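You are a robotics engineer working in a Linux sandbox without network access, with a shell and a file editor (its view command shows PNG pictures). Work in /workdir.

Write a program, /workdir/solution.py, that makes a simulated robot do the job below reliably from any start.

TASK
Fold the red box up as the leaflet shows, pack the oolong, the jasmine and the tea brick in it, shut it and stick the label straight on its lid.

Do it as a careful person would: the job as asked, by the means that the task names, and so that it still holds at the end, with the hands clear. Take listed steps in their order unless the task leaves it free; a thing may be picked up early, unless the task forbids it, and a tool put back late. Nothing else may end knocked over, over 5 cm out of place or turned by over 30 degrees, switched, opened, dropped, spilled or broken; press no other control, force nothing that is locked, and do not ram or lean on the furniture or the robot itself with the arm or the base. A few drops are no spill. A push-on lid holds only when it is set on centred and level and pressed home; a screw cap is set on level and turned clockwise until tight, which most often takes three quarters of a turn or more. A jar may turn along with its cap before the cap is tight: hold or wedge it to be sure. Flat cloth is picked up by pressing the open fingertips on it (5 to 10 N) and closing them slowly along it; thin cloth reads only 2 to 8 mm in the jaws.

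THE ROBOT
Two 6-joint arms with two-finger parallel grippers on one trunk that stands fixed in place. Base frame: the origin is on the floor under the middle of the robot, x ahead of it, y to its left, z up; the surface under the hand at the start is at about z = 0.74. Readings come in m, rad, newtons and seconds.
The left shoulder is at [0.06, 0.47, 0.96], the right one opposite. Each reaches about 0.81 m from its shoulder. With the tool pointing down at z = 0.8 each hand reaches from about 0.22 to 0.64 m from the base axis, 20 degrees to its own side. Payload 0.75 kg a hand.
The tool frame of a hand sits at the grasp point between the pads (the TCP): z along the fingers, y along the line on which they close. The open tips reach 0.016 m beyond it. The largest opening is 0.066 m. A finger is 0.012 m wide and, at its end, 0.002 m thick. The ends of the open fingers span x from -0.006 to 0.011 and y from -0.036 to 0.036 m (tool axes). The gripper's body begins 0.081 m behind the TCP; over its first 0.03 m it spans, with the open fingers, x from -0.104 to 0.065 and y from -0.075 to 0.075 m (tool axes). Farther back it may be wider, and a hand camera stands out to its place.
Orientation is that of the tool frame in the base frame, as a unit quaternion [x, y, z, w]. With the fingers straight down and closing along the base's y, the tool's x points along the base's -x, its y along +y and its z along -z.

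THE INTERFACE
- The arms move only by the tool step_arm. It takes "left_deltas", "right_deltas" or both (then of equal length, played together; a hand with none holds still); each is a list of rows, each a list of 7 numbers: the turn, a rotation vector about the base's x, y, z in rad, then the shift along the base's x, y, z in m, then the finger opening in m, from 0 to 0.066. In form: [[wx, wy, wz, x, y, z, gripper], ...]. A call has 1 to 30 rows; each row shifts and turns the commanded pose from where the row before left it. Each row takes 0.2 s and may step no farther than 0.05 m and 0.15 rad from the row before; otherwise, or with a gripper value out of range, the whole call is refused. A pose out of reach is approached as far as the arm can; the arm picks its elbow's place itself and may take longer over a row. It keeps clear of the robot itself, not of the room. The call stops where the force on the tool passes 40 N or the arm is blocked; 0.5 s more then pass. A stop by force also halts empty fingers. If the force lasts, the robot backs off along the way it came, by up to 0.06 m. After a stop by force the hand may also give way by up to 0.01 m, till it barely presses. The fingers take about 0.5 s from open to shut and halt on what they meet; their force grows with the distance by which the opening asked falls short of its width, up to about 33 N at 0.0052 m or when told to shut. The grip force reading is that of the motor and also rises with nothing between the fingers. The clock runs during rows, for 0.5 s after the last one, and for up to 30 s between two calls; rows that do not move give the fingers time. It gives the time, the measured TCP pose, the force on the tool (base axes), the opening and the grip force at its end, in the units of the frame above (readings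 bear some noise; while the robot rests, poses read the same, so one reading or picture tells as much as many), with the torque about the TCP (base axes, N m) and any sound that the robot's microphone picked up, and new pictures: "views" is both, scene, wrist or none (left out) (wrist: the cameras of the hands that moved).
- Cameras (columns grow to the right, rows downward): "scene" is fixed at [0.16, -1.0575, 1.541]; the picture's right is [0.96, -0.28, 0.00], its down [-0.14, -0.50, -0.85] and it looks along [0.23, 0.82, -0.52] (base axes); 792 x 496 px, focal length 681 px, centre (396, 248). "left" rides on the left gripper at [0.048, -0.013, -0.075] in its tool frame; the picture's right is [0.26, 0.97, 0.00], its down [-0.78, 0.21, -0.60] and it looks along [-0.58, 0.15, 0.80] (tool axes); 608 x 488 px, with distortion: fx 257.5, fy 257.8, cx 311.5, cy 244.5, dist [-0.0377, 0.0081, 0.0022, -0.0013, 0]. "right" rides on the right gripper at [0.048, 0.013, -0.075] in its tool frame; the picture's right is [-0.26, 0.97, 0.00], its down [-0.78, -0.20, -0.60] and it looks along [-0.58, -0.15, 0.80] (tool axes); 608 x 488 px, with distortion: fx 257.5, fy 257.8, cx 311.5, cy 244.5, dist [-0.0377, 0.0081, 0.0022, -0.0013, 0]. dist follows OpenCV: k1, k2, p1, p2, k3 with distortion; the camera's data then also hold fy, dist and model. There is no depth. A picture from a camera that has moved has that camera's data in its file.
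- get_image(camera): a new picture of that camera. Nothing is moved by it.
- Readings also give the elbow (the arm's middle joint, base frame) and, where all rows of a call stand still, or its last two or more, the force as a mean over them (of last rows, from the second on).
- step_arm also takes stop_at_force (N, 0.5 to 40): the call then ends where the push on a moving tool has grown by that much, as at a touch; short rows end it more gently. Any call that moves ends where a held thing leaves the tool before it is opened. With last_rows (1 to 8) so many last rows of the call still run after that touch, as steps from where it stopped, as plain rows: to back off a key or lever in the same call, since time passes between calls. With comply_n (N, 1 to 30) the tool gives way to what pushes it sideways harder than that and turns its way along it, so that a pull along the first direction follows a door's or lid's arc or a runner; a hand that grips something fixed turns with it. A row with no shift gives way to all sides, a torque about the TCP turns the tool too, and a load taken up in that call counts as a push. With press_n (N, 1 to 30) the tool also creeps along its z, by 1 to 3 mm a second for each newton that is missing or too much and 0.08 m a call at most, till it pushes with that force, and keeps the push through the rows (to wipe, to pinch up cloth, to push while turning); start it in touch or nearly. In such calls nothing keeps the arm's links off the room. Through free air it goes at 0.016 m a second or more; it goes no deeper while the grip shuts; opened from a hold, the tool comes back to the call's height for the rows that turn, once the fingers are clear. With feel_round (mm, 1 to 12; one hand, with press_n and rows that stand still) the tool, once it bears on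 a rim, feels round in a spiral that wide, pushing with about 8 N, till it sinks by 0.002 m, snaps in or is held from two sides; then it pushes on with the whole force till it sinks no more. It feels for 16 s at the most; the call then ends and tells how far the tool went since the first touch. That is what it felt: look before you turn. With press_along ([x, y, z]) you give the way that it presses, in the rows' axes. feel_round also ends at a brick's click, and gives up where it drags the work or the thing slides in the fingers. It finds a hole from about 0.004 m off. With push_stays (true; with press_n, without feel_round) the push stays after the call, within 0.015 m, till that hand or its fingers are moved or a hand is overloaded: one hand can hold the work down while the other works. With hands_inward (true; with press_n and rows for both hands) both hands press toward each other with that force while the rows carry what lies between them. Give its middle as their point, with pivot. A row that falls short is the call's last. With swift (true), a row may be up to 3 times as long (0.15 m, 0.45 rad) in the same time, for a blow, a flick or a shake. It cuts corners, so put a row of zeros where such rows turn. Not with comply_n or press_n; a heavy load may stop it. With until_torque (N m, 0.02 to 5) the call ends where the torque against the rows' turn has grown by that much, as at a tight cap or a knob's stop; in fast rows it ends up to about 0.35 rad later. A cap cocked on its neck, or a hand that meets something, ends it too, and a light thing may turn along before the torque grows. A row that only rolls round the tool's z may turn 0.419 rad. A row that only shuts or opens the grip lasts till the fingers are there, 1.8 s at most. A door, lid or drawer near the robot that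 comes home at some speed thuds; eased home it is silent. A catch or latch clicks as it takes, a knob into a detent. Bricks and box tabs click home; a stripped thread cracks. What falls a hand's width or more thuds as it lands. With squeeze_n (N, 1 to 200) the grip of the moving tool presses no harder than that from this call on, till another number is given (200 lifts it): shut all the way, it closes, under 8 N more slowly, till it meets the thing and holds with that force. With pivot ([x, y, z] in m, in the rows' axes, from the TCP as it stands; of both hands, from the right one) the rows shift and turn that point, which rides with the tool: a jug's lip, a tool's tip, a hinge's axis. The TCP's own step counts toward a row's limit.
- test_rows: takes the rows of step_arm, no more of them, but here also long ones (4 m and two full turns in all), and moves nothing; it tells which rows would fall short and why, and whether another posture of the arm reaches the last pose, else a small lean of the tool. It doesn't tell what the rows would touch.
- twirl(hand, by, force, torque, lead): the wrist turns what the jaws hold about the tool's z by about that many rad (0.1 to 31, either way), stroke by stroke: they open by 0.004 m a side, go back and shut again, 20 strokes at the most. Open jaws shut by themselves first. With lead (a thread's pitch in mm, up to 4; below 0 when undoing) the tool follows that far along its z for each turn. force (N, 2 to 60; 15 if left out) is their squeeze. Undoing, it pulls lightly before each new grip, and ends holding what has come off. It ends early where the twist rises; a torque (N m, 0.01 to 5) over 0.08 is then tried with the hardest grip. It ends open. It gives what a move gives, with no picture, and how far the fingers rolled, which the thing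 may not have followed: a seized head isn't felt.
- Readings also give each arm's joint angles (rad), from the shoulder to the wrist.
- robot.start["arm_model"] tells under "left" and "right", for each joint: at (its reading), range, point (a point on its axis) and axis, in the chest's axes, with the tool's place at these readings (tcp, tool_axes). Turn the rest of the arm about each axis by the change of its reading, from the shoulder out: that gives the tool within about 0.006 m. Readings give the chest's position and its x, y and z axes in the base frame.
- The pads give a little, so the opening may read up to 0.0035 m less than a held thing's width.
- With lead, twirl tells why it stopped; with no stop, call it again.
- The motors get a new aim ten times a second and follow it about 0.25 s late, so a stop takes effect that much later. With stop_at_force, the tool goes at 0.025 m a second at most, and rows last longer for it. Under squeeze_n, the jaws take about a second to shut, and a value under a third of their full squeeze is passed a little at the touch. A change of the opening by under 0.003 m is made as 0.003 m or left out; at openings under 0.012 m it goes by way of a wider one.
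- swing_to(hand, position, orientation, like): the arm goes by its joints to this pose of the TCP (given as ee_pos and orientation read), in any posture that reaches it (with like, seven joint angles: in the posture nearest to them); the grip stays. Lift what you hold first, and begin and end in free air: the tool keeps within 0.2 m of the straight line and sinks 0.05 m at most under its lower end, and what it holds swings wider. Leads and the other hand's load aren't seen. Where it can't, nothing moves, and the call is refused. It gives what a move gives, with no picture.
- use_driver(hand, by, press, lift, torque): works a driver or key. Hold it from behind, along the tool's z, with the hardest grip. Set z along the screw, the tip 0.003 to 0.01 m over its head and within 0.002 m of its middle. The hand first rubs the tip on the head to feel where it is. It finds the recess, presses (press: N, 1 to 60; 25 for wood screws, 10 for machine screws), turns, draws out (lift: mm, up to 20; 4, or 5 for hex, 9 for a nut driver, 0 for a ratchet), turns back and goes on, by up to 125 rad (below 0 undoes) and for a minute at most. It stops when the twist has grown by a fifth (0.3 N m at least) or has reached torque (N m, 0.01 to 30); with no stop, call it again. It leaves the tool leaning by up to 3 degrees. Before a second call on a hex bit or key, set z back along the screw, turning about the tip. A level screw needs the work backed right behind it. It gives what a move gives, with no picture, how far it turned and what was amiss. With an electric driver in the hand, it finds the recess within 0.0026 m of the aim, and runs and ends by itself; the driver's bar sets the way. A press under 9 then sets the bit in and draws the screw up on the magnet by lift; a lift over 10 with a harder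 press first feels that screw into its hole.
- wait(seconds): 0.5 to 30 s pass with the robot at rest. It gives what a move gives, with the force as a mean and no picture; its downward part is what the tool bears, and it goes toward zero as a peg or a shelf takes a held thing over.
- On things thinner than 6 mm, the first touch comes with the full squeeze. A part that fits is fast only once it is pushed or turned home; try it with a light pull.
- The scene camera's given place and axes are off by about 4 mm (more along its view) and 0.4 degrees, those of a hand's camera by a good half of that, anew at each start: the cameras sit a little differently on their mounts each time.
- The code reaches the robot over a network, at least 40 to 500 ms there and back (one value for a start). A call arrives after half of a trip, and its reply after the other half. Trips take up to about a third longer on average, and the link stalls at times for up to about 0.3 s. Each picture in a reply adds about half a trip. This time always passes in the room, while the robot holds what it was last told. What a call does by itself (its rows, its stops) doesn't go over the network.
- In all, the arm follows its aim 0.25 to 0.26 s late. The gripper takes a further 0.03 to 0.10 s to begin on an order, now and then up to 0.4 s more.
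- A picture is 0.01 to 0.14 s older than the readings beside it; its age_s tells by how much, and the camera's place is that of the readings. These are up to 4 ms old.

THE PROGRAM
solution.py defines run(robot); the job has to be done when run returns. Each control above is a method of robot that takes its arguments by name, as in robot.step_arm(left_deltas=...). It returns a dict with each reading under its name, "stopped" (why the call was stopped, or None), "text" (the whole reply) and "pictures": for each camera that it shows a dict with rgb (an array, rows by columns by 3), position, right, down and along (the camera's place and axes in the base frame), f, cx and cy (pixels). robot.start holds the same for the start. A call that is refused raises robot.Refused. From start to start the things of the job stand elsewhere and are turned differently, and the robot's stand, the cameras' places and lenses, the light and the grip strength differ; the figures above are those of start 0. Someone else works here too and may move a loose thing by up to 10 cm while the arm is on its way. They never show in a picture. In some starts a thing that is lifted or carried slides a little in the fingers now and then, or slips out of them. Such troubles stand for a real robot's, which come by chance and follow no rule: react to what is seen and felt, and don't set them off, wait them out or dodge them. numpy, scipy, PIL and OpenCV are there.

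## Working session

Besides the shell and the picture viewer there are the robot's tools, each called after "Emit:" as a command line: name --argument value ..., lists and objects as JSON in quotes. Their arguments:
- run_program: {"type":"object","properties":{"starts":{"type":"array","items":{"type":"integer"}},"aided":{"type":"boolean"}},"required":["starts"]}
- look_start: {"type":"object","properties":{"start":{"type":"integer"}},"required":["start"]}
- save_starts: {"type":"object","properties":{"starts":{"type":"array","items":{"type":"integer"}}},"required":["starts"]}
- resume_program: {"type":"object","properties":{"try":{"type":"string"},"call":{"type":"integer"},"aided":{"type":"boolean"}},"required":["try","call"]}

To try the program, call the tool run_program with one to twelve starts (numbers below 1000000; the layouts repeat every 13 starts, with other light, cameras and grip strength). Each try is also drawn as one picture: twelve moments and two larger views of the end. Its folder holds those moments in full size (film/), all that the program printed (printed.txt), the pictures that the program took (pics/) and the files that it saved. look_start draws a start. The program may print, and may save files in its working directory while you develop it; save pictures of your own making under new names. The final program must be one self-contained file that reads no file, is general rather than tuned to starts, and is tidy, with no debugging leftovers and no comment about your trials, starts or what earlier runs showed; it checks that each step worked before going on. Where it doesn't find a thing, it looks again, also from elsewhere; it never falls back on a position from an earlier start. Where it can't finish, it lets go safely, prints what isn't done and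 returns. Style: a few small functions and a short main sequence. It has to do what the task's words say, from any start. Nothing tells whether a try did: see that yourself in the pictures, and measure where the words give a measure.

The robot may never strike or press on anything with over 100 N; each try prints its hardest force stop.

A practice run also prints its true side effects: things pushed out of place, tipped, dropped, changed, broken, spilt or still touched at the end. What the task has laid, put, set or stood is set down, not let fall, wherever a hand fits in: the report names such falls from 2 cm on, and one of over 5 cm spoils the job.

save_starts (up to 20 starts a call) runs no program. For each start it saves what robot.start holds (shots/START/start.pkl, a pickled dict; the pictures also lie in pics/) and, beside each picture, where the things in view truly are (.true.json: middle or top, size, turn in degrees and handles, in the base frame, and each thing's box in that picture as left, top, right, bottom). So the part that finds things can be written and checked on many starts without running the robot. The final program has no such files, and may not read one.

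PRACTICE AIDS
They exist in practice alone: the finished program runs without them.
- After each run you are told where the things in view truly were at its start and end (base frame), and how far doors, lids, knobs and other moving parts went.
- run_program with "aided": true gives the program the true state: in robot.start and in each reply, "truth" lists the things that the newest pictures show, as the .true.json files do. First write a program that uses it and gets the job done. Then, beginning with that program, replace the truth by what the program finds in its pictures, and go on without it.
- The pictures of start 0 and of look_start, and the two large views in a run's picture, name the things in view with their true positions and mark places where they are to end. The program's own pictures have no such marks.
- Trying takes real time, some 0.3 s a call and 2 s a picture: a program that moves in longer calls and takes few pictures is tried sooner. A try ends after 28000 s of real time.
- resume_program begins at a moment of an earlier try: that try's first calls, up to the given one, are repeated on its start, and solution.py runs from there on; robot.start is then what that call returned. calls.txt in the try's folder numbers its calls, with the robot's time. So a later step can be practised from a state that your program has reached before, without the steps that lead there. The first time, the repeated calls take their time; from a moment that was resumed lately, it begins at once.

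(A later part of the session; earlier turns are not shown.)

Emit:
run_program --starts '[99,100,101,102,103,104,105,106,107,108,109,110]' --aided true

```text
start 99: the program ran to its end; ended at 1613 s after 812 calls; force stops 1, the hardest at 40 N; side effects: none; picture: runs/111_start99/film.png
truly, at the start (base frame, m): red box middle [0.363, -0.003, 0.741], turned -110.0 degrees; oolong middle [0.508, 0.218, 0.758], turned 58.0 degrees; red box inside top [0.366, -0.004, 0.743], turned -110.0 degrees; jasmine middle [0.321, 0.251, 0.758], turned -99.0 degrees; tea brick middle [0.6, 0.332, 0.751], turned -95.0 degrees; label middle [0.375, -0.329, 0.815], turned -101.0 degrees; red box left inner wall middle [0.424, 0.162, 0.741], turned to 0.0 degrees (shut 90.0, open 0.0); red box left wall top middle [0.414, 0.136, 0.741], turned to -0.0 degrees (shut 90.0, open 0.0); red box left front ear middle [0.331, 0.129, 0.741], turned to -0.0 degrees (shut 90.0, open 0.0); red box left outer wall middle [0.404, 0.109, 0.741], turned to -0.0 degrees (shut 90.0, open 0.0); red box right front ear middle [0.253, -0.081, 0.741], turned to -0.0 degrees (shut 90.0, open 0.0); red box right outer wall middle [0.321, -0.114, 0.741], turned to -0.0 degrees (shut 90.0, open 0.0); red box right wall top middle [0.311, -0.141, 0.741], turned to -0.0 degrees (shut 90.0, open 0.0); red box front wall middle [0.291, 0.024, 0.741], turned to 0.0 degrees (shut 90.0, open 0.0); red box right inner wall middle [0.301, -0.167, 0.741], turned to 0.0 degrees (shut 90.0, open 0.0); red box left back ear middle [0.473, 0.076, 0.741], turned to 0.0 degrees (shut 90.0, open 0.0)
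truly, at the end (base frame, m): label middle [0.359, 0.03, 0.792], turned -94.0 degrees; red box left wall top middle [0.373, 0.137, 0.792], turned to 92.5 degrees (shut 90.0, open 0.0); red box right wall top middle [0.357, -0.042, 0.793], turned to 88.9 degrees (shut 90.0, open 0.0); red box left outer wall middle [0.374, 0.141, 0.767], turned to 89.5 degrees (shut 90.0, open 0.0); red box right outer wall middle [0.356, -0.046, 0.767], turned to 89.4 degrees (shut 90.0, open 0.0); red box left inner wall middle [0.373, 0.133, 0.768], turned to 86.7 degrees (shut 90.0, open 0.0); red box left lid wing middle [0.373, 0.126, 0.772], turned to 99.2 degrees (shut 90.0, open 0.0); red box right lid wing middle [0.358, -0.032, 0.772], turned to 98.6 degrees (shut 90.0, open 0.0); red box right inner wall middle [0.357, -0.039, 0.768], turned to 90.3 degrees (shut 90.0, open 0.0); red box lid middle [0.366, 0.047, 0.79], turned to 91.5 degrees (shut 90.0, open 0.0); red box front wall middle [0.313, 0.052, 0.767], turned to 89.3 degrees (shut 90.0, open 0.0); red box tuck flap middle [0.316, 0.052, 0.766], turned to 88.0 degrees (shut 90.0, open 0.0); red box back wall middle [0.416, 0.043, 0.767], turned to 91.2 degrees (shut 90.0, open 0.0); label feeder middle [0.434, -0.341, 0.777], turned -101.0 degrees
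truly, parts that move: red box left inner wall turns from 90 (shut) to 0 (open) degrees: 0 at the start, 0 to 136.9 on the way, 86.7 at the end; red box left wall top turns from 90 (shut) to 0 (open) degrees: -0 at the start, -0 to 93.5 on the way, 92.5 at the end; red box left front ear turns from 90 (shut) to 0 (open) degrees: -0 at the start, -21.5 to 163.4 on the way, 89.4 at the end; red box left outer wall turns from 90 (shut) to 0 (open) degrees: -0 at the start, -0.3 to 90.7 on the way, 89.5 at the end; red box right front ear turns from 90 (shut) to 0 (open) degrees: -0 at the start, -20.4 to 159.3 on the way, 89.4 at the end; red box right outer wall turns from 90 (shut) to 0 (open) degrees: -0 at the start, -0.2 to 90.5 on the way, 89.4 at the end; red box right wall top turns from 90 (shut) to 0 (open) degrees: -0 at the start, -2.2 to 90.6 on the way, 88.9 at the end; red box front wall turns from 90 (shut) to 0 (open) degrees: 0 at the start, 0 to 143.6 on the way, 89.3 at the end
809 DONE

start 100: the program ran to its end; ended at 1335 s after 802 calls; force stops 0; side effects: none; picture: runs/111_start100/film.png
truly, at the start (base frame, m): red box middle [0.361, 0.004, 0.741], turned -82.0 degrees; oolong middle [0.596, 0.235, 0.758], turned 51.0 degrees; red box inside top [0.365, 0.005, 0.743], turned -82.0 degrees; jasmine middle [0.428, 0.216, 0.758], turned -179.0 degrees; tea brick middle [0.387, 0.296, 0.751], turned -46.0 degrees; label middle [0.458, -0.344, 0.815], turned -102.0 degrees; red box front wall middle [0.285, -0.006, 0.741], turned to 0.0 degrees (shut 90.0, open 0.0); red box right front ear middle [0.3, -0.117, 0.741], turned to -0.0 degrees (shut 90.0, open 0.0); red box left inner wall middle [0.337, 0.179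, 0.741], turned to 0.0 degrees (shut 90.0, open 0.0); red box left wall top middle [0.341, 0.151, 0.741], turned to 0.0 degrees (shut 90.0, open 0.0); red box left outer wall middle [0.345, 0.122, 0.741], turned to -0.0 degrees (shut 90.0, open 0.0); red box right outer wall middle [0.376, -0.114, 0.741], turned to -0.0 degrees (shut 90.0, open 0.0); red box left front ear middle [0.271, 0.106, 0.741], turned to -0.0 degrees (shut 90.0, open 0.0); red box right wall top middle [0.38, -0.142, 0.741], turned to -0.0 degrees (shut 90.0, open 0.0); red box left back ear middle [0.421, 0.126, 0.741], turned to 0.0 degrees (shut 90.0, open 0.0); red box right inner wall middle [0.384, -0.17, 0.741], turned to 0.0 degrees (shut 90.0, open 0.0)
truly, at the end (base frame, m): label middle [0.352, 0.023, 0.792], turned -98.0 degrees; red box left wall top middle [0.367, 0.132, 0.792], turned to 92.0 degrees (shut 90.0, open 0.0); red box right wall top middle [0.344, -0.047, 0.793], turned to 88.9 degrees (shut 90.0, open 0.0); red box left outer wall middle [0.368, 0.135, 0.767], turned to 89.5 degrees (shut 90.0, open 0.0); red box left lid wing middle [0.366, 0.121, 0.772], turned to 98.8 degrees (shut 90.0, open 0.0); red box left inner wall middle [0.367, 0.128, 0.768], turned to 87.1 degrees (shut 90.0, open 0.0); red box right outer wall middle [0.344, -0.05, 0.767], turned to 89.4 degrees (shut 90.0, open 0.0); red box right inner wall middle [0.345, -0.043, 0.768], turned to 90.3 degrees (shut 90.0, open 0.0); red box right lid wing middle [0.346, -0.036, 0.772], turned to 97.9 degrees (shut 90.0, open 0.0); red box lid middle [0.356, 0.043, 0.79], turned to 91.4 degrees (shut 90.0, open 0.0); red box front wall middle [0.304, 0.049, 0.767], turned to 89.3 degrees (shut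 90.0, open 0.0); red box tuck flap middle [0.307, 0.049, 0.766], turned to 88.1 degrees (shut 90.0, open 0.0); red box back wall middle [0.406, 0.036, 0.767], turned to 91.2 degrees (shut 90.0, open 0.0); label feeder middle [0.517, -0.356, 0.777], turned -102.0 degrees
truly, parts that move: red box front wall turns from 90 (shut) to 0 (open) degrees: 0 at the start, 0 to 143.7 on the way, 89.3 at the end; red box right front ear turns from 90 (shut) to 0 (open) degrees: -0 at the start, -8.8 to 145.9 on the way, 89.4 at the end; red box left inner wall turns from 90 (shut) to 0 (open) degrees: 0 at the start, 0 to 137.9 on the way, 87.1 at the end; red box left wall top turns from 90 (shut) to 0 (open) degrees: 0 at the start, -0.4 to 93.4 on the way, 92 at the end; red box left outer wall turns from 90 (shut) to 0 (open) degrees: -0 at the start, -0.3 to 90.6 on the way, 89.5 at the end; red box right outer wall turns from 90 (shut) to 0 (open) degrees: -0 at the start, -0.3 to 90.5 on the way, 89.4 at the end; red box left front ear turns from 90 (shut) to 0 (open) degrees: -0 at the start, -22 to 158.6 on the way, 89.4 at the end; red box right wall top turns from 90 (shut) to 0 (open) degrees: -0 at the start, -0 to 90.6 on the way, 88.9 at the end
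799 DONE

start 101: the program ran to its end; ended at 1480 s after 809 calls; force stops 0; side effects: none; picture: runs/111_start101/film.png
truly, at the start (base frame, m): red box middle [0.317, 0.039, 0.741], turned -82.0 degrees; oolong middle [0.376, 0.299, 0.758], turned -39.0 degrees; red box inside top [0.321, 0.039, 0.743], turned -82.0 degrees; jasmine middle [0.383, 0.223, 0.758], turned -168.0 degrees; tea brick middle [0.476, 0.272, 0.751], turned -153.0 degrees; label middle [0.469, -0.386, 0.815], turned -66.0 degrees; red box right outer wall middle [0.334, -0.079, 0.741], turned to -0.0 degrees (shut 90.0, open 0.0); red box right wall top middle [0.338, -0.108, 0.741], turned to -0.0 degrees (shut 90.0, open 0.0); red box right back ear middle [0.408, -0.062, 0.741], turned to 0.0 degrees (shut 90.0, open 0.0); red box right inner wall middle [0.341, -0.136, 0.741], turned to 0.0 degrees (shut 90.0, open 0.0); red box right front ear middle [0.258, -0.083, 0.741], turned to -0.0 degrees (shut 90.0, open 0.0); red box back wall middle [0.394, 0.049, 0.741], turned to -0.0 degrees (shut 90.0, open 0.0); red box right lid wing middle [0.483, -0.04, 0.741], turned to 0.0 degrees (shut 90.0, open 0.0); red box front wall middle [0.241, 0.028, 0.741], turned to 0.0 degrees (shut 90.0, open 0.0); red box lid middle [0.468, 0.059, 0.741], turned to -0.0 degrees (shut 90.0, open 0.0); red box left back ear middle [0.377, 0.16, 0.741], turned to 0.0 degrees (shut 90.0, open 0.0)
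truly, at the end (base frame, m): label middle [0.371, 0.009, 0.792], turned -92.0 degrees; red box right wall top middle [0.369, -0.061, 0.792], turned to 91.8 degrees (shut 90.0, open 0.0); red box left wall top middle [0.38, 0.119, 0.792], turned to 92.3 degrees (shut 90.0, open 0.0); red box right outer wall middle [0.369, -0.065, 0.767], turned to 89.4 degrees (shut 90.0, open 0.0); red box right lid wing middle [0.371, -0.05, 0.772], turned to 98.7 degrees (shut 90.0, open 0.0); red box right inner wall middle [0.37, -0.058, 0.768], turned to 87.4 degrees (shut 90.0, open 0.0); red box left outer wall middle [0.38, 0.122, 0.767], turned to 89.5 degrees (shut 90.0, open 0.0); red box left inner wall middle [0.38, 0.115, 0.768], turned to 86.9 degrees (shut 90.0, open 0.0); red box left lid wing middle [0.38, 0.107, 0.772], turned to 99.4 degrees (shut 90.0, open 0.0); red box lid middle [0.375, 0.029, 0.79], turned to 91.5 degrees (shut 90.0, open 0.0); red box front wall middle [0.323, 0.032, 0.767], turned to 89.3 degrees (shut 90.0, open 0.0); red box tuck flap middle [0.326, 0.031, 0.766], turned to 88.0 degrees (shut 90.0, open 0.0); red box back wall middle [0.426, 0.026, 0.767], turned to 91.2 degrees (shut 90.0, open 0.0); label feeder middle [0.524, -0.362, 0.777], turned -66.0 degrees
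truly, parts that move: red box right outer wall turns from 90 (shut) to 0 (open) degrees: -0 at the start, -0.3 to 90.6 on the way, 89.4 at the end; red box right wall top turns from 90 (shut) to 0 (open) degrees: -0 at the start, -0.9 to 93.4 on the way, 91.8 at the end; red box right back ear turns from 90 (shut) to 0 (open) degrees: 0 at the start, -1.2 to 155.5 on the way, 89.4 at the end; red box right inner wall turns from 90 (shut) to 0 (open) degrees: 0 at the start, 0 to 137.1 on the way, 87.4 at the end; red box right front ear turns from 90 (shut) to 0 (open) degrees: -0 at the start, -9.4 to 148.3 on the way, 89.4 at the end; red box back wall turns from 90 (shut) to 0 (open) degrees: -0 at the start, -0 to 142.7 on the way, 91.2 at the end; red box right lid wing turns from 90 (shut) to 0 (open) degrees: 0 at the start, -0.6 to 165.6 on the way, 98.7 at the end; red box front wall turns from 90 (shut) to 0 (open) degrees: 0 at the start, 0 to 144 on the way, 89.3 at the end
806 DONE

start 102: the program ran to its end; ended at 1435 s after 809 calls; force stops 0; side effects: none; picture: runs/111_start102/film.png
truly, at the start (base frame, m): red box middle [0.38, -0.067, 0.741], turned 26.0 degrees; oolong middle [0.306, 0.324, 0.758], turned 20.0 degrees; red box inside top [0.379, -0.064, 0.743], turned 26.0 degrees; jasmine middle [0.475, 0.331, 0.758], turned 146.0 degrees; tea brick middle [0.558, 0.226, 0.751], turned -18.0 degrees; label middle [0.585, -0.353, 0.815], turned -51.0 degrees; red box right lid wing middle [0.402, 0.115, 0.741], turned to 0.0 degrees (shut 90.0, open 0.0); red box left outer wall middle [0.274, -0.12, 0.741], turned to -0.0 degrees (shut 90.0, open 0.0); red box left wall top middle [0.248, -0.133, 0.741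], turned to -0.0 degrees (shut 90.0, open 0.0); red box left back ear middle [0.246, -0.05, 0.741], turned to 0.0 degrees (shut 90.0, open 0.0); red box left inner wall middle [0.223, -0.146, 0.741], turned to -0.0 degrees (shut 90.0, open 0.0); red box tuck flap middle [0.281, 0.133, 0.741], turned to -0.0 degrees (shut 90.0, open 0.0); red box left front ear middle [0.314, -0.185, 0.741], turned to -0.0 degrees (shut 90.0, open 0.0); red box right back ear middle [0.447, 0.05, 0.741], turned to 0.0 degrees (shut 90.0, open 0.0); red box back wall middle [0.346, 0.002, 0.741], turned to -0.0 degrees (shut 90.0, open 0.0); red box lid middle [0.312, 0.069, 0.741], turned to -0.0 degrees (shut 90.0, open 0.0)
truly, at the end (base frame, m): label middle [0.35, 0.007, 0.792], turned -91.0 degrees; red box right wall top middle [0.352, -0.064, 0.792], turned to 91.6 degrees (shut 90.0, open 0.0); red box left wall top middle [0.356, 0.117, 0.792], turned to 93.3 degrees (shut 90.0, open 0.0); red box right outer wall middle [0.352, -0.067, 0.767], turned to 89.4 degrees (shut 90.0, open 0.0); red box right lid wing middle [0.353, -0.053, 0.772], turned to 97.9 degrees (shut 90.0, open 0.0); red box right inner wall middle [0.352, -0.06, 0.768], turned to 87.6 degrees (shut 90.0, open 0.0); red box left outer wall middle [0.356, 0.12, 0.767], turned to 89.5 degrees (shut 90.0, open 0.0); red box left lid wing middle [0.356, 0.106, 0.772], turned to 97.9 degrees (shut 90.0, open 0.0); red box left inner wall middle [0.356, 0.113, 0.767], turned to 85.9 degrees (shut 90.0, open 0.0); red box lid middle [0.355, 0.026, 0.79], turned to 91.5 degrees (shut 90.0, open 0.0); red box front wall middle [0.302, 0.028, 0.767], turned to 89.3 degrees (shut 90.0, open 0.0); red box tuck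 flap middle [0.305, 0.027, 0.766], turned to 88.0 degrees (shut 90.0, open 0.0); red box back wall middle [0.405, 0.025, 0.767], turned to 91.2 degrees (shut 90.0, open 0.0); label feeder middle [0.632, -0.315, 0.777], turned -51.0 degrees
truly, parts that move: red box right lid wing turns from 90 (shut) to 0 (open) degrees: 0 at the start, 0 to 165 on the way, 97.9 at the end; red box left outer wall turns from 90 (shut) to 0 (open) degrees: -0 at the start, -0.3 to 90.7 on the way, 89.5 at the end; red box left wall top turns from 90 (shut) to 0 (open) degrees: -0 at the start, -0 to 94.8 on the way, 93.3 at the end; red box left back ear turns from 90 (shut) to 0 (open) degrees: 0 at the start, -24.8 to 152.3 on the way, 89.4 at the end; red box left inner wall turns from 90 (shut) to 0 (open) degrees: -0 at the start, -0 to 135.4 on the way, 85.9 at the end; red box tuck flap turns from 90 (shut) to 0 (open) degrees: -0 at the start, -0 to 120.6 on the way, 88 at the end; red box left front ear turns from 90 (shut) to 0 (open) degrees: -0 at the start, -22.8 to 159.7 on the way, 89.4 at the end; red box right back ear turns from 90 (shut) to 0 (open) degrees: 0 at the start, -1.2 to 154.1 on the way, 89.4 at the end
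806 DONE

start 103: the program ran to its end; ended at 1474 s after 801 calls; force stops 0; side effects: none; picture: runs/111_start103/film.png
truly, at the start (base frame, m): red box middle [0.42, -0.083, 0.741], turned -19.0 degrees; oolong middle [0.26, 0.246, 0.758], turned -57.0 degrees; red box inside top [0.421, -0.079, 0.743], turned -19.0 degrees; jasmine middle [0.515, 0.357, 0.758], turned -169.0 degrees; tea brick middle [0.478, 0.233, 0.751], turned 32.0 degrees; label middle [0.432, -0.377, 0.815], turned -62.0 degrees; red box left front ear middle [0.289, -0.117, 0.741], turned to -0.0 degrees (shut 90.0, open 0.0); red box left outer wall middle [0.308, -0.044, 0.741], turned to -0.0 degrees (shut 90.0, open 0.0); red box front wall middle [0.395, -0.155, 0.741], turned to 0.0 degrees (shut 90.0, open 0.0); red box tuck flap middle [0.494, 0.129, 0.741], turned to -0.0 degrees (shut 90.0, open 0.0); red box left wall top middle [0.28, -0.034, 0.741], turned to -0.0 degrees (shut 90.0, open 0.0); red box left inner wall middle [0.254, -0.025, 0.741], turned to 0.0 degrees (shut 90.0, open 0.0); red box left back ear middle [0.339, 0.026, 0.741], turned to 0.0 degrees (shut 90.0, open 0.0); red box back wall middle [0.445, -0.01, 0.741], turned to -0.0 degrees (shut 90.0, open 0.0); red box left lid wing middle [0.376, 0.095, 0.741], turned to 0.0 degrees (shut 90.0, open 0.0); red box lid middle [0.47, 0.062, 0.741], turned to -0.0 degrees (shut 90.0, open 0.0)
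truly, at the end (base frame, m): label middle [0.357, 0.016, 0.792], turned -95.0 degrees; red box left wall top middle [0.369, 0.124, 0.792], turned to 92.1 degrees (shut 90.0, open 0.0); red box right wall top middle [0.354, -0.056, 0.792], turned to 91.5 degrees (shut 90.0, open 0.0); red box left outer wall middle [0.369, 0.127, 0.767], turned to 89.5 degrees (shut 90.0, open 0.0); red box left lid wing middle [0.368, 0.113, 0.772], turned to 97.8 degrees (shut 90.0, open 0.0); red box left inner wall middle [0.368, 0.12, 0.768], turned to 87.1 degrees (shut 90.0, open 0.0); red box right outer wall middle [0.354, -0.059, 0.767], turned to 89.4 degrees (shut 90.0, open 0.0); red box right lid wing middle [0.355, -0.045, 0.772], turned to 97.8 degrees (shut 90.0, open 0.0); red box right inner wall middle [0.354, -0.052, 0.768], turned to 87.7 degrees (shut 90.0, open 0.0); red box lid middle [0.362, 0.034, 0.79], turned to 91.5 degrees (shut 90.0, open 0.0); red box front wall middle [0.31, 0.038, 0.767], turned to 89.3 degrees (shut 90.0, open 0.0); red box tuck flap middle [0.313, 0.038, 0.766], turned to 88.0 degrees (shut 90.0, open 0.0); red box back wall middle [0.412, 0.03, 0.767], turned to 91.2 degrees (shut 90.0, open 0.0); label feeder middle [0.485, -0.349, 0.777], turned -62.0 degrees
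truly, parts that move: red box left front ear turns from 90 (shut) to 0 (open) degrees: -0 at the start, -22.6 to 163.8 on the way, 89.4 at the end; red box left outer wall turns from 90 (shut) to 0 (open) degrees: -0 at the start, -0.3 to 90.7 on the way, 89.5 at the end; red box front wall turns from 90 (shut) to 0 (open) degrees: 0 at the start, 0 to 144.1 on the way, 89.3 at the end; red box tuck flap turns from 90 (shut) to 0 (open) degrees: -0 at the start, -0 to 122.1 on the way, 88 at the end; red box left wall top turns from 90 (shut) to 0 (open) degrees: -0 at the start, -0 to 93.5 on the way, 92.1 at the end; red box left inner wall turns from 90 (shut) to 0 (open) degrees: 0 at the start, 0 to 137.2 on the way, 87.1 at the end; red box left back ear turns from 90 (shut) to 0 (open) degrees: 0 at the start, -25.5 to 149.5 on the way, 89.4 at the end; red box back wall turns from 90 (shut) to 0 (open) degrees: -0 at the start, -0.1 to 142.8 on the way, 91.2 at the end
798 DONE

start 104: the program ran to its end; ended at 1291 s after 775 calls; force stops 0; side effects: none; picture: runs/111_start104/film.png
truly, at the start (base frame, m): red box middle [0.391, -0.052, 0.741], turned -78.0 degrees; oolong middle [0.426, 0.23, 0.758], turned -20.0 degrees; red box inside top [0.395, -0.051, 0.743], turned -78.0 degrees; jasmine middle [0.458, 0.33, 0.758], turned -70.0 degrees; tea brick middle [0.56, 0.278, 0.751], turned -103.0 degrees; label middle [0.614, -0.353, 0.815], turned -59.0 degrees; red box front wall middle [0.316, -0.068, 0.741], turned to 0.0 degrees (shut 90.0, open 0.0); red box right front ear middle [0.341, -0.178, 0.741], turned to -0.0 degrees (shut 90.0, open 0.0); red box right outer wall middle [0.417, -0.168, 0.741], turned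 to -0.0 degrees (shut 90.0, open 0.0); red box back wall middle [0.466, -0.035, 0.741], turned to -0.0 degrees (shut 90.0, open 0.0); red box right wall top middle [0.423, -0.196, 0.741], turned to -0.0 degrees (shut 90.0, open 0.0); red box left front ear middle [0.293, 0.041, 0.741], turned to -0.0 degrees (shut 90.0, open 0.0); red box left outer wall middle [0.365, 0.064, 0.741], turned to -0.0 degrees (shut 90.0, open 0.0); red box right back ear middle [0.489, -0.145, 0.741], turned to 0.0 degrees (shut 90.0, open 0.0); red box right inner wall middle [0.429, -0.224, 0.741], turned to 0.0 degrees (shut 90.0, open 0.0); red box left wall top middle [0.359, 0.093, 0.741], turned to -0.0 degrees (shut 90.0, open 0.0)
truly, at the end (base frame, m): label middle [0.355, 0.01, 0.792], turned -96.0 degrees; red box left wall top middle [0.37, 0.116, 0.792], turned to 91.7 degrees (shut 90.0, open 0.0); red box right wall top middle [0.349, -0.063, 0.792], turned to 91.2 degrees (shut 90.0, open 0.0); red box left outer wall middle [0.371, 0.12, 0.767], turned to 89.4 degrees (shut 90.0, open 0.0); red box right outer wall middle [0.349, -0.066, 0.767], turned to 89.4 degrees (shut 90.0, open 0.0); red box left lid wing middle [0.369, 0.106, 0.772], turned to 97.9 degrees (shut 90.0, open 0.0); red box left inner wall middle [0.37, 0.113, 0.768], turned to 87.4 degrees (shut 90.0, open 0.0); red box right lid wing middle [0.351, -0.052, 0.772], turned to 98.5 degrees (shut 90.0, open 0.0); red box right inner wall middle [0.349, -0.059, 0.768], turned to 88.0 degrees (shut 90.0, open 0.0); red box lid middle [0.36, 0.027, 0.79], turned to 91.5 degrees (shut 90.0, open 0.0); red box front wall middle [0.308, 0.033, 0.767], turned to 89.3 degrees (shut 90.0, open 0.0);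 red box tuck flap middle [0.311, 0.032, 0.766], turned to 88.0 degrees (shut 90.0, open 0.0); red box back wall middle [0.41, 0.021, 0.767], turned to 91.2 degrees (shut 90.0, open 0.0); leaflet middle [0.728, 0.103, 0.873], turned -84.0 degrees; label feeder middle [0.665, -0.322, 0.777], turned -59.0 degrees
truly, parts that move: red box front wall turns from 90 (shut) to 0 (open) degrees: 0 at the start, 0 to 144.3 on the way, 89.3 at the end; red box right front ear turns from 90 (shut) to 0 (open) degrees: -0 at the start, -9.8 to 154.4 on the way, 89.4 at the end; red box right outer wall turns from 90 (shut) to 0 (open) degrees: -0 at the start, -0.3 to 90.5 on the way, 89.4 at the end; red box back wall turns from 90 (shut) to 0 (open) degrees: -0 at the start, -0 to 143.5 on the way, 91.2 at the end; red box right wall top turns from 90 (shut) to 0 (open) degrees: -0 at the start, -0 to 93.2 on the way, 91.2 at the end; red box left front ear turns from 90 (shut) to 0 (open) degrees: -0 at the start, -23.4 to 162.2 on the way, 89.4 at the end; red box left outer wall turns from 90 (shut) to 0 (open) degrees: -0 at the start, -0.3 to 90.7 on the way, 89.4 at the end; red box right back ear turns from 90 (shut) to 0 (open) degrees: 0 at the start, -8.8 to 147.9 on the way, 89.4 at the end
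772 DONE

start 105: the program ran to its end; ended at 1388 s after 781 calls; force stops 0; side effects: none; picture: runs/111_start105/film.png
truly, at the start (base frame, m): red box middle [0.383, 0.007, 0.741], turned -121.0 degrees; oolong middle [0.57, 0.262, 0.758], turned 23.0 degrees; red box inside top [0.386, 0.005, 0.743], turned -121.0 degrees; jasmine middle [0.295, 0.227, 0.758], turned -103.0 degrees; tea brick middle [0.479, 0.314, 0.751], turned -87.0 degrees; label middle [0.41, -0.326, 0.815], turned -105.0 degrees; red box right outer wall middle [0.321, -0.095, 0.741], turned to -0.0 degrees (shut 90.0, open 0.0); red box right wall top middle [0.306, -0.12, 0.741], turned to -0.0 degrees (shut 90.0, open 0.0); red box right back ear middle [0.389, -0.128, 0.741], turned to 0.0 degrees (shut 90.0, open 0.0); red box right front ear middle [0.26, -0.05, 0.741], turned to -0.0 degrees (shut 90.0, open 0.0); red box right inner wall middle [0.291, -0.144, 0.741], turned to 0.0 degrees (shut 90.0, open 0.0); red box back wall middle [0.449, -0.033, 0.741], turned to -0.0 degrees (shut 90.0, open 0.0); red box front wall middle [0.317, 0.047, 0.741], turned to 0.0 degrees (shut 90.0, open 0.0); red box right lid wing middle [0.462, -0.158, 0.741], turned to 0.0 degrees (shut 90.0, open 0.0); red box lid middle [0.513, -0.072, 0.741], turned to -0.0 degrees (shut 90.0, open 0.0); red box left outer wall middle [0.444, 0.109, 0.741], turned to -0.0 degrees (shut 90.0, open 0.0)
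truly, at the end (base frame, m): label middle [0.356, 0.036, 0.792], turned -97.0 degrees; red box left wall top middle [0.372, 0.144, 0.792], turned to 92.7 degrees (shut 90.0, open 0.0); red box right wall top middle [0.35, -0.035, 0.792], turned to 91.4 degrees (shut 90.0, open 0.0); red box left outer wall middle [0.372, 0.148, 0.767], turned to 89.5 degrees (shut 90.0, open 0.0); red box right outer wall middle [0.35, -0.038, 0.767], turned to 89.5 degrees (shut 90.0, open 0.0); red box right lid wing middle [0.352, -0.025, 0.772], turned to 93.7 degrees (shut 90.0, open 0.0); red box left lid wing middle [0.371, 0.133, 0.772], turned to 98.4 degrees (shut 90.0, open 0.0); red box left inner wall middle [0.371, 0.141, 0.767], turned to 86.5 degrees (shut 90.0, open 0.0); red box right inner wall middle [0.351, -0.031, 0.768], turned to 87.8 degrees (shut 90.0, open 0.0); red box lid middle [0.361, 0.055, 0.79], turned to 91.5 degrees (shut 90.0, open 0.0); red box front wall middle [0.309, 0.061, 0.767], turned to 89.3 degrees (shut 90.0, open 0.0); red box tuck flap middle [0.312, 0.06, 0.766], turned to 88.0 degrees (shut 90.0, open 0.0); red box back wall middle [0.411, 0.049, 0.767], turned to 91.2 degrees (shut 90.0, open 0.0); label feeder middle [0.468, -0.341, 0.777], turned -105.0 degrees
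truly, parts that move: red box right outer wall turns from 90 (shut) to 0 (open) degrees: -0 at the start, -0.3 to 90.5 on the way, 89.5 at the end; red box right wall top turns from 90 (shut) to 0 (open) degrees: -0 at the start, -0.1 to 93.6 on the way, 91.4 at the end; red box right back ear turns from 90 (shut) to 0 (open) degrees: 0 at the start, -1.2 to 149.9 on the way, 89.4 at the end; red box right front ear turns from 90 (shut) to 0 (open) degrees: -0 at the start, -9.1 to 163 on the way, 89.4 at the end; red box right inner wall turns from 90 (shut) to 0 (open) degrees: 0 at the start, 0 to 138.5 on the way, 87.8 at the end; red box back wall turns from 90 (shut) to 0 (open) degrees: -0 at the start, -0 to 142.7 on the way, 91.2 at the end; red box front wall turns from 90 (shut) to 0 (open) degrees: 0 at the start, 0 to 143.8 on the way, 89.3 at the end; red box right lid wing turns from 90 (shut) to 0 (open) degrees: 0 at the start, 0 to 164.6 on the way, 93.7 at the end
778 DONE

start 106: the program ran to its end; ended at 1526 s after 787 calls; force stops 0; side effects: none; picture: runs/111_start106/film.png
truly, at the start (base frame, m): red box middle [0.394, 0.049, 0.741], turned -100.0 degrees; oolong middle [0.266, 0.235, 0.758], turned 122.0 degrees; red box inside top [0.398, 0.048, 0.743], turned -100.0 degrees; jasmine middle [0.618, 0.382, 0.758], turned 112.0 degrees; tea brick middle [0.508, 0.286, 0.751], turned 75.0 degrees; label middle [0.549, -0.314, 0.815], turned -105.0 degrees; red box left inner wall middle [0.424, 0.222, 0.741], turned to 0.0 degrees (shut 90.0, open 0.0); red box left wall top middle [0.419, 0.194, 0.741], turned to -0.0 degrees (shut 90.0, open 0.0); red box left front ear middle [0.338, 0.172, 0.741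], turned to -0.0 degrees (shut 90.0, open 0.0); red box left outer wall middle [0.414, 0.166, 0.741], turned to -0.0 degrees (shut 90.0, open 0.0); red box right wall top middle [0.369, -0.097, 0.741], turned to -0.0 degrees (shut 90.0, open 0.0); red box right outer wall middle [0.374, -0.069, 0.741], turned to -0.0 degrees (shut 90.0, open 0.0); red box right inner wall middle [0.364, -0.125, 0.741], turned to 0.0 degrees (shut 90.0, open 0.0); red box right front ear middle [0.3, -0.049, 0.741], turned to -0.0 degrees (shut 90.0, open 0.0); red box right back ear middle [0.449, -0.075, 0.741], turned to 0.0 degrees (shut 90.0, open 0.0); red box left back ear middle [0.487, 0.146, 0.741], turned to 0.0 degrees (shut 90.0, open 0.0)
truly, at the end (base frame, m): label middle [0.349, 0.022, 0.792], turned -97.0 degrees; red box left wall top middle [0.364, 0.13, 0.792], turned to 92.4 degrees (shut 90.0, open 0.0); red box right wall top middle [0.341, -0.049, 0.792], turned to 91.9 degrees (shut 90.0, open 0.0); red box left outer wall middle [0.365, 0.133, 0.767], turned to 89.5 degrees (shut 90.0, open 0.0); red box left lid wing middle [0.363, 0.119, 0.772], turned to 98.7 degrees (shut 90.0, open 0.0); red box left inner wall middle [0.364, 0.126, 0.768], turned to 86.8 degrees (shut 90.0, open 0.0); red box right outer wall middle [0.34, -0.052, 0.767], turned to 89.4 degrees (shut 90.0, open 0.0); red box right lid wing middle [0.343, -0.038, 0.772], turned to 97.7 degrees (shut 90.0, open 0.0); red box right inner wall middle [0.341, -0.045, 0.768], turned to 87.3 degrees (shut 90.0, open 0.0); red box lid middle [0.353, 0.041, 0.79], turned to 91.5 degrees (shut 90.0, open 0.0); red box front wall middle [0.301, 0.047, 0.767], turned to 89.3 degrees (shut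 90.0, open 0.0); red box tuck flap middle [0.304, 0.047, 0.766], turned to 88.0 degrees (shut 90.0, open 0.0); red box back wall middle [0.403, 0.034, 0.767], turned to 91.2 degrees (shut 90.0, open 0.0); label feeder middle [0.607, -0.33, 0.777], turned -105.0 degrees
truly, parts that move: red box left inner wall turns from 90 (shut) to 0 (open) degrees: 0 at the start, 0 to 139.2 on the way, 86.8 at the end; red box left wall top turns from 90 (shut) to 0 (open) degrees: -0 at the start, -0 to 93.7 on the way, 92.4 at the end; red box left front ear turns from 90 (shut) to 0 (open) degrees: -0 at the start, -20.4 to 163 on the way, 89.4 at the end; red box left outer wall turns from 90 (shut) to 0 (open) degrees: -0 at the start, -0.3 to 90.7 on the way, 89.5 at the end; red box right wall top turns from 90 (shut) to 0 (open) degrees: -0 at the start, -1 to 93.6 on the way, 91.9 at the end; red box right outer wall turns from 90 (shut) to 0 (open) degrees: -0 at the start, -0.3 to 90.6 on the way, 89.4 at the end; red box right inner wall turns from 90 (shut) to 0 (open) degrees: 0 at the start, 0 to 137.1 on the way, 87.3 at the end; red box right front ear turns from 90 (shut) to 0 (open) degrees: -0 at the start, -6.9 to 163.4 on the way, 89.4 at the end
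784 DONE

start 107: the program ran to its end; ended at 1467 s after 753 calls; force stops 0; side effects: none; picture: runs/111_start107/film.png
truly, at the start (base frame, m): red box middle [0.354, 0.047, 0.741], turned -114.0 degrees; oolong middle [0.264, 0.317, 0.758], turned 71.0 degrees; red box inside top [0.358, 0.045, 0.743], turned -114.0 degrees; jasmine middle [0.382, 0.312, 0.758], turned 47.0 degrees; tea brick middle [0.524, 0.263, 0.751], turned 8.0 degrees; label middle [0.46, -0.384, 0.815], turned -61.0 degrees; red box left front ear middle [0.33, 0.18, 0.741], turned to -0.0 degrees (shut 90.0, open 0.0); red box left inner wall middle [0.425, 0.208, 0.741], turned to 0.0 degrees (shut 90.0, open 0.0); red box left wall top middle [0.414, 0.182, 0.741], turned to -0.0 degrees (shut 90.0, open 0.0); red box left outer wall middle [0.402, 0.156, 0.741], turned to -0.0 degrees (shut 90.0, open 0.0); red box right outer wall middle [0.307, -0.062, 0.741], turned to -0.0 degrees (shut 90.0, open 0.0); red box right back ear middle [0.379, -0.086, 0.741], turned to 0.0 degrees (shut 90.0, open 0.0); red box back wall middle [0.425, 0.016, 0.741], turned to -0.0 degrees (shut 90.0, open 0.0); red box right wall top middle [0.295, -0.089, 0.741], turned to -0.0 degrees (shut 90.0, open 0.0); red box right inner wall middle [0.284, -0.114, 0.741], turned to 0.0 degrees (shut 90.0, open 0.0); red box left back ear middle [0.469, 0.119, 0.741], turned to 0.0 degrees (shut 90.0, open 0.0)
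truly, at the end (base frame, m): label middle [0.353, -0.001, 0.792], turned -92.0 degrees; red box right wall top middle [0.353, -0.072, 0.792], turned to 92.1 degrees (shut 90.0, open 0.0); red box right outer wall middle [0.353, -0.075, 0.767], turned to 89.4 degrees (shut 90.0, open 0.0); red box left wall top middle [0.361, 0.108, 0.792], turned to 92.3 degrees (shut 90.0, open 0.0); red box right lid wing middle [0.354, -0.061, 0.772], turned to 97.6 degrees (shut 90.0, open 0.0); red box right inner wall middle [0.353, -0.068, 0.768], turned to 87.1 degrees (shut 90.0, open 0.0); red box left outer wall middle [0.361, 0.112, 0.767], turned to 89.5 degrees (shut 90.0, open 0.0); red box left lid wing middle [0.361, 0.098, 0.772], turned to 97.8 degrees (shut 90.0, open 0.0); red box left inner wall middle [0.361, 0.105, 0.768], turned to 86.9 degrees (shut 90.0, open 0.0); red box lid middle [0.358, 0.018, 0.79], turned to 91.5 degrees (shut 90.0, open 0.0); red box front wall middle [0.305, 0.021, 0.767], turned to 89.3 degrees (shut 90.0, open 0.0); red box tuck flap middle [0.308, 0.02, 0.766], turned to 88.0 degrees (shut 90.0, open 0.0); red box back wall middle [0.408, 0.016, 0.767], turned to 91.2 degrees (shut 90.0, open 0.0); label feeder middle [0.512, -0.355, 0.777], turned -61.0 degrees; leaflet middle [0.719, 0.06, 0.873], turned -95.0 degrees
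truly, parts that move: red box left front ear turns from 90 (shut) to 0 (open) degrees: -0 at the start, -23.1 to 164.8 on the way, 89.4 at the end; red box left inner wall turns from 90 (shut) to 0 (open) degrees: 0 at the start, 0 to 137.5 on the way, 86.9 at the end; red box left wall top turns from 90 (shut) to 0 (open) degrees: -0 at the start, -0.4 to 93.2 on the way, 92.3 at the end; red box left outer wall turns from 90 (shut) to 0 (open) degrees: -0 at the start, -0.3 to 90.8 on the way, 89.5 at the end; red box right outer wall turns from 90 (shut) to 0 (open) degrees: -0 at the start, -0.3 to 90.5 on the way, 89.4 at the end; red box right back ear turns from 90 (shut) to 0 (open) degrees: 0 at the start, -9.3 to 149.2 on the way, 89.4 at the end; red box back wall turns from 90 (shut) to 0 (open) degrees: -0 at the start, -0 to 143.9 on the way, 91.2 at the end; red box right wall top turns from 90 (shut) to 0 (open) degrees: -0 at the start, -0.9 to 93.3 on the way, 92.1 at the end
750 DONE

start 108: the program ran to its end; ended at 1482 s after 826 calls; force stops 0; side effects: none; picture: runs/111_start108/film.png
truly, at the start (base frame, m): red box middle [0.365, 0.028, 0.741], turned -94.0 degrees; oolong middle [0.645, 0.185, 0.758], turned -96.0 degrees; red box inside top [0.369, 0.027, 0.743], turned -94.0 degrees; jasmine middle [0.603, 0.337, 0.758], turned -38.0 degrees; tea brick middle [0.442, 0.259, 0.751], turned 72.0 degrees; label middle [0.486, -0.348, 0.815], turned -104.0 degrees; red box right outer wall middle [0.355, -0.091, 0.741], turned to -0.0 degrees (shut 90.0, open 0.0); red box right wall top middle [0.353, -0.12, 0.741], turned to 0.0 degrees (shut 90.0, open 0.0); red box right front ear middle [0.28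, -0.078, 0.741], turned to -0.0 degrees (shut 90.0, open 0.0); red box right inner wall middle [0.351, -0.148, 0.741], turned to 0.0 degrees (shut 90.0, open 0.0); red box right back ear middle [0.431, -0.09, 0.741], turned to 0.0 degrees (shut 90.0, open 0.0); red box front wall middle [0.288, 0.034, 0.741], turned to 0.0 degrees (shut 90.0, open 0.0); red box back wall middle [0.442, 0.022, 0.741], turned to -0.0 degrees (shut 90.0, open 0.0); red box right lid wing middle [0.51, -0.084, 0.741], turned to 0.0 degrees (shut 90.0, open 0.0); red box left inner wall middle [0.378, 0.203, 0.741], turned to 0.0 degrees (shut 90.0, open 0.0); red box left wall top middle [0.376, 0.175, 0.741], turned to -0.0 degrees (shut 90.0, open 0.0)
truly, at the end (base frame, m): label middle [0.356, 0.017, 0.792], turned -93.0 degrees; red box left wall top middle [0.363, 0.127, 0.792], turned to 91.9 degrees (shut 90.0, open 0.0); red box right wall top middle [0.356, -0.054, 0.792], turned to 90.7 degrees (shut 90.0, open 0.0); red box left outer wall middle [0.363, 0.13, 0.767], turned to 89.4 degrees (shut 90.0, open 0.0); red box left lid wing middle [0.363, 0.116, 0.772], turned to 98.4 degrees (shut 90.0, open 0.0); red box left inner wall middle [0.363, 0.123, 0.768], turned to 87.3 degrees (shut 90.0, open 0.0); red box right outer wall middle [0.355, -0.057, 0.767], turned to 89.4 degrees (shut 90.0, open 0.0); red box right lid wing middle [0.357, -0.043, 0.772], turned to 97.9 degrees (shut 90.0, open 0.0); red box right inner wall middle [0.356, -0.05, 0.768], turned to 88.5 degrees (shut 90.0, open 0.0); red box lid middle [0.36, 0.037, 0.79], turned to 91.5 degrees (shut 90.0, open 0.0); red box front wall middle [0.308, 0.039, 0.767], turned to 89.3 degrees (shut 90.0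, open 0.0); red box tuck flap middle [0.311, 0.038, 0.766], turned to 88.0 degrees (shut 90.0, open 0.0); red box back wall middle [0.41, 0.034, 0.767], turned to 91.2 degrees (shut 90.0, open 0.0); label feeder middle [0.545, -0.363, 0.777], turned -104.0 degrees
truly, parts that move: red box right outer wall turns from 90 (shut) to 0 (open) degrees: -0 at the start, -0.3 to 90.5 on the way, 89.4 at the end; red box right wall top turns from 90 (shut) to 0 (open) degrees: 0 at the start, -0.7 to 93.4 on the way, 90.7 at the end; red box right front ear turns from 90 (shut) to 0 (open) degrees: -0 at the start, -8.7 to 150.9 on the way, 89.4 at the end; red box right inner wall turns from 90 (shut) to 0 (open) degrees: 0 at the start, 0 to 136.2 on the way, 88.5 at the end; red box right back ear turns from 90 (shut) to 0 (open) degrees: 0 at the start, -1.2 to 149.9 on the way, 89.4 at the end; red box front wall turns from 90 (shut) to 0 (open) degrees: 0 at the start, 0 to 143.6 on the way, 89.3 at the end; red box back wall turns from 90 (shut) to 0 (open) degrees: -0 at the start, -0 to 141.9 on the way, 91.2 at the end; red box right lid wing turns from 90 (shut) to 0 (open) degrees: 0 at the start, 0 to 164.3 on the way, 97.9 at the end
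823 DONE

start 109: the program ran to its end; ended at 1427 s after 859 calls; force stops 0; side effects: none; picture: runs/111_start109/film.png
truly, at the start (base frame, m): red box middle [0.554, -0.016, 0.741], turned 90.0 degrees; oolong middle [0.499, 0.287, 0.758], turned -98.0 degrees; red box inside top [0.55, -0.016, 0.743], turned 90.0 degrees; jasmine middle [0.47, 0.379, 0.758], turned -46.0 degrees; tea brick middle [0.354, 0.27, 0.751], turned 40.0 degrees; label middle [0.411, -0.364, 0.815], turned -83.0 degrees; red box right lid wing middle [0.401, 0.085, 0.741], turned to 0.0 degrees (shut 90.0, open 0.0); red box tuck flap middle [0.33, -0.015, 0.741], turned to -0.0 degrees (shut 90.0, open 0.0); red box left lid wing middle [0.401, -0.116, 0.741], turned to 0.0 degrees (shut 90.0, open 0.0); red box right back ear middle [0.479, 0.096, 0.741], turned to 0.0 degrees (shut 90.0, open 0.0); red box lid middle [0.402, -0.016, 0.741], turned to -0.0 degrees (shut 90.0, open 0.0); red box right inner wall middle [0.555, 0.16, 0.741], turned to 0.0 degrees (shut 90.0, open 0.0); red box right wall top middle [0.555, 0.132, 0.741], turned to -0.0 degrees (shut 90.0, open 0.0); red box right outer wall middle [0.555, 0.103, 0.741], turned to -0.0 degrees (shut 90.0, open 0.0); red box left back ear middle [0.478, -0.128, 0.741], turned to 0.0 degrees (shut 90.0, open 0.0); red box back wall middle [0.477, -0.016, 0.741], turned to -0.0 degrees (shut 90.0, open 0.0)
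truly, at the end (base frame, m): label middle [0.361, 0.011, 0.792], turned -93.0 degrees; red box left wall top middle [0.372, 0.122, 0.792], turned to 92.7 degrees (shut 90.0, open 0.0); red box right wall top middle [0.359, -0.058, 0.792], turned to 91.7 degrees (shut 90.0, open 0.0); red box left outer wall middle [0.373, 0.125, 0.767], turned to 89.5 degrees (shut 90.0, open 0.0); red box left lid wing middle [0.372, 0.111, 0.772], turned to 98.6 degrees (shut 90.0, open 0.0); red box right outer wall middle [0.359, -0.061, 0.767], turned to 89.4 degrees (shut 90.0, open 0.0); red box left inner wall middle [0.372, 0.118, 0.767], turned to 86.5 degrees (shut 90.0, open 0.0); red box right lid wing middle [0.36, -0.047, 0.772], turned to 98.4 degrees (shut 90.0, open 0.0); red box right inner wall middle [0.359, -0.054, 0.768], turned to 87.5 degrees (shut 90.0, open 0.0); red box lid middle [0.366, 0.032, 0.79], turned to 91.5 degrees (shut 90.0, open 0.0); red box front wall middle [0.314, 0.036, 0.767], turned to 89.3 degrees (shut 90.0, open 0.0); red box tuck flap middle [0.317, 0.035, 0.766], turned to 88.0 degrees (shut 90.0, open 0.0); red box back wall middle [0.417, 0.028, 0.767], turned to 91.2 degrees (shut 90.0, open 0.0); label feeder middle [0.471, -0.357, 0.777], turned -83.0 degrees
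truly, parts that move: red box right lid wing turns from 90 (shut) to 0 (open) degrees: 0 at the start, 0 to 166.4 on the way, 98.4 at the end; red box tuck flap turns from 90 (shut) to 0 (open) degrees: -0 at the start, -0 to 119.9 on the way, 88 at the end; red box left lid wing turns from 90 (shut) to 0 (open) degrees: 0 at the start, 0 to 168 on the way, 98.6 at the end; red box right back ear turns from 90 (shut) to 0 (open) degrees: 0 at the start, -1.2 to 159.3 on the way, 89.4 at the end; red box lid turns from 90 (shut) to 0 (open) degrees: -0 at the start, -0.6 to 91.5 on the way, 91.5 at the end; red box right inner wall turns from 90 (shut) to 0 (open) degrees: 0 at the start, -0.2 to 137 on the way, 87.5 at the end; red box right wall top turns from 90 (shut) to 0 (open) degrees: -0 at the start, -1.1 to 93.2 on the way, 91.7 at the end; red box right outer wall turns from 90 (shut) to 0 (open) degrees: -0 at the start, -0.3 to 90.6 on the way, 89.4 at the end
856 DONE

start 110: the program ran to its end; ended at 1492 s after 883 calls; force stops 0; side effects: none; picture: runs/111_start110/film.png
truly, at the start (base frame, m): red box middle [0.486, 0.125, 0.741], turned 113.0 degrees; oolong middle [0.626, 0.215, 0.758], turned -151.0 degrees; red box inside top [0.483, 0.124, 0.743], turned 113.0 degrees; jasmine middle [0.415, 0.274, 0.761], turned -95.0 degrees; tea brick middle [0.704, 0.207, 0.751], turned -73.0 degrees; label middle [0.545, -0.382, 0.815], turned -57.0 degrees; red box right inner wall middle [0.418, 0.288, 0.741], turned to 0.0 degrees (shut 90.0, open 0.0); red box right wall top middle [0.429, 0.262, 0.741], turned to 0.0 degrees (shut 90.0, open 0.0); red box right outer wall middle [0.44, 0.235, 0.741], turned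 to -0.0 degrees (shut 90.0, open 0.0); red box right front ear middle [0.513, 0.258, 0.741], turned to -0.0 degrees (shut 90.0, open 0.0); red box left lid wing middle [0.384, -0.026, 0.741], turned to 0.0 degrees (shut 90.0, open 0.0); red box right back ear middle [0.373, 0.2, 0.741], turned to 0.0 degrees (shut 90.0, open 0.0); red box left back ear middle [0.46, -0.007, 0.741], turned to 0.0 degrees (shut 90.0, open 0.0); red box tuck flap middle [0.279, 0.039, 0.741], turned to -0.0 degrees (shut 90.0, open 0.0); red box lid middle [0.346, 0.067, 0.741], turned to -0.0 degrees (shut 90.0, open 0.0); red box front wall middle [0.557, 0.155, 0.741], turned to -0.0 degrees (shut 90.0, open 0.0)
truly, at the end (base frame, m): label middle [0.378, 0.022, 0.792], turned -95.0 degrees; red box left wall top middle [0.391, 0.13, 0.792], turned to 92.5 degrees (shut 90.0, open 0.0); red box right wall top middle [0.377, -0.05, 0.793], turned to 88.8 degrees (shut 90.0, open 0.0); red box left outer wall middle [0.392, 0.134, 0.767], turned to 89.5 degrees (shut 90.0, open 0.0); red box left lid wing middle [0.391, 0.12, 0.772], turned to 97.6 degrees (shut 90.0, open 0.0); red box left inner wall middle [0.391, 0.126, 0.768], turned to 86.7 degrees (shut 90.0, open 0.0); red box right outer wall middle [0.377, -0.053, 0.767], turned to 89.4 degrees (shut 90.0, open 0.0); red box right lid wing middle [0.379, -0.039, 0.772], turned to 98.0 degrees (shut 90.0, open 0.0); red box right inner wall middle [0.378, -0.046, 0.768], turned to 90.4 degrees (shut 90.0, open 0.0); red box lid middle [0.385, 0.04, 0.79], turned to 91.5 degrees (shut 90.0, open 0.0); red box front wall middle [0.333, 0.044, 0.767], turned to 89.3 degrees (shut 90.0, open 0.0); red box tuck flap middle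 [0.336, 0.044, 0.766], turned to 88.0 degrees (shut 90.0, open 0.0); red box back wall middle [0.435, 0.036, 0.767], turned to 91.2 degrees (shut 90.0, open 0.0); label feeder middle [0.596, -0.349, 0.777], turned -57.0 degrees
truly, parts that move: red box right inner wall turns from 90 (shut) to 0 (open) degrees: 0 at the start, 0 to 137.7 on the way, 90.4 at the end; red box right wall top turns from 90 (shut) to 0 (open) degrees: 0 at the start, -0.1 to 90.3 on the way, 88.8 at the end; red box right outer wall turns from 90 (shut) to 0 (open) degrees: -0 at the start, -0.3 to 90.8 on the way, 89.4 at the end; red box right front ear turns from 90 (shut) to 0 (open) degrees: -0 at the start, -18.6 to 166 on the way, 89.4 at the end; red box left lid wing turns from 90 (shut) to 0 (open) degrees: 0 at the start, 0 to 164.6 on the way, 97.6 at the end; red box right back ear turns from 90 (shut) to 0 (open) degrees: 0 at the start, -1.3 to 153.8 on the way, 89.4 at the end; red box left back ear turns from 90 (shut) to 0 (open) degrees: 0 at the start, -24.7 to 155 on the way, 89.4 at the end; red box tuck flap turns from 90 (shut) to 0 (open) degrees: -0 at the start, -0 to 121.9 on the way, 88 at the end
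880 DONE
```

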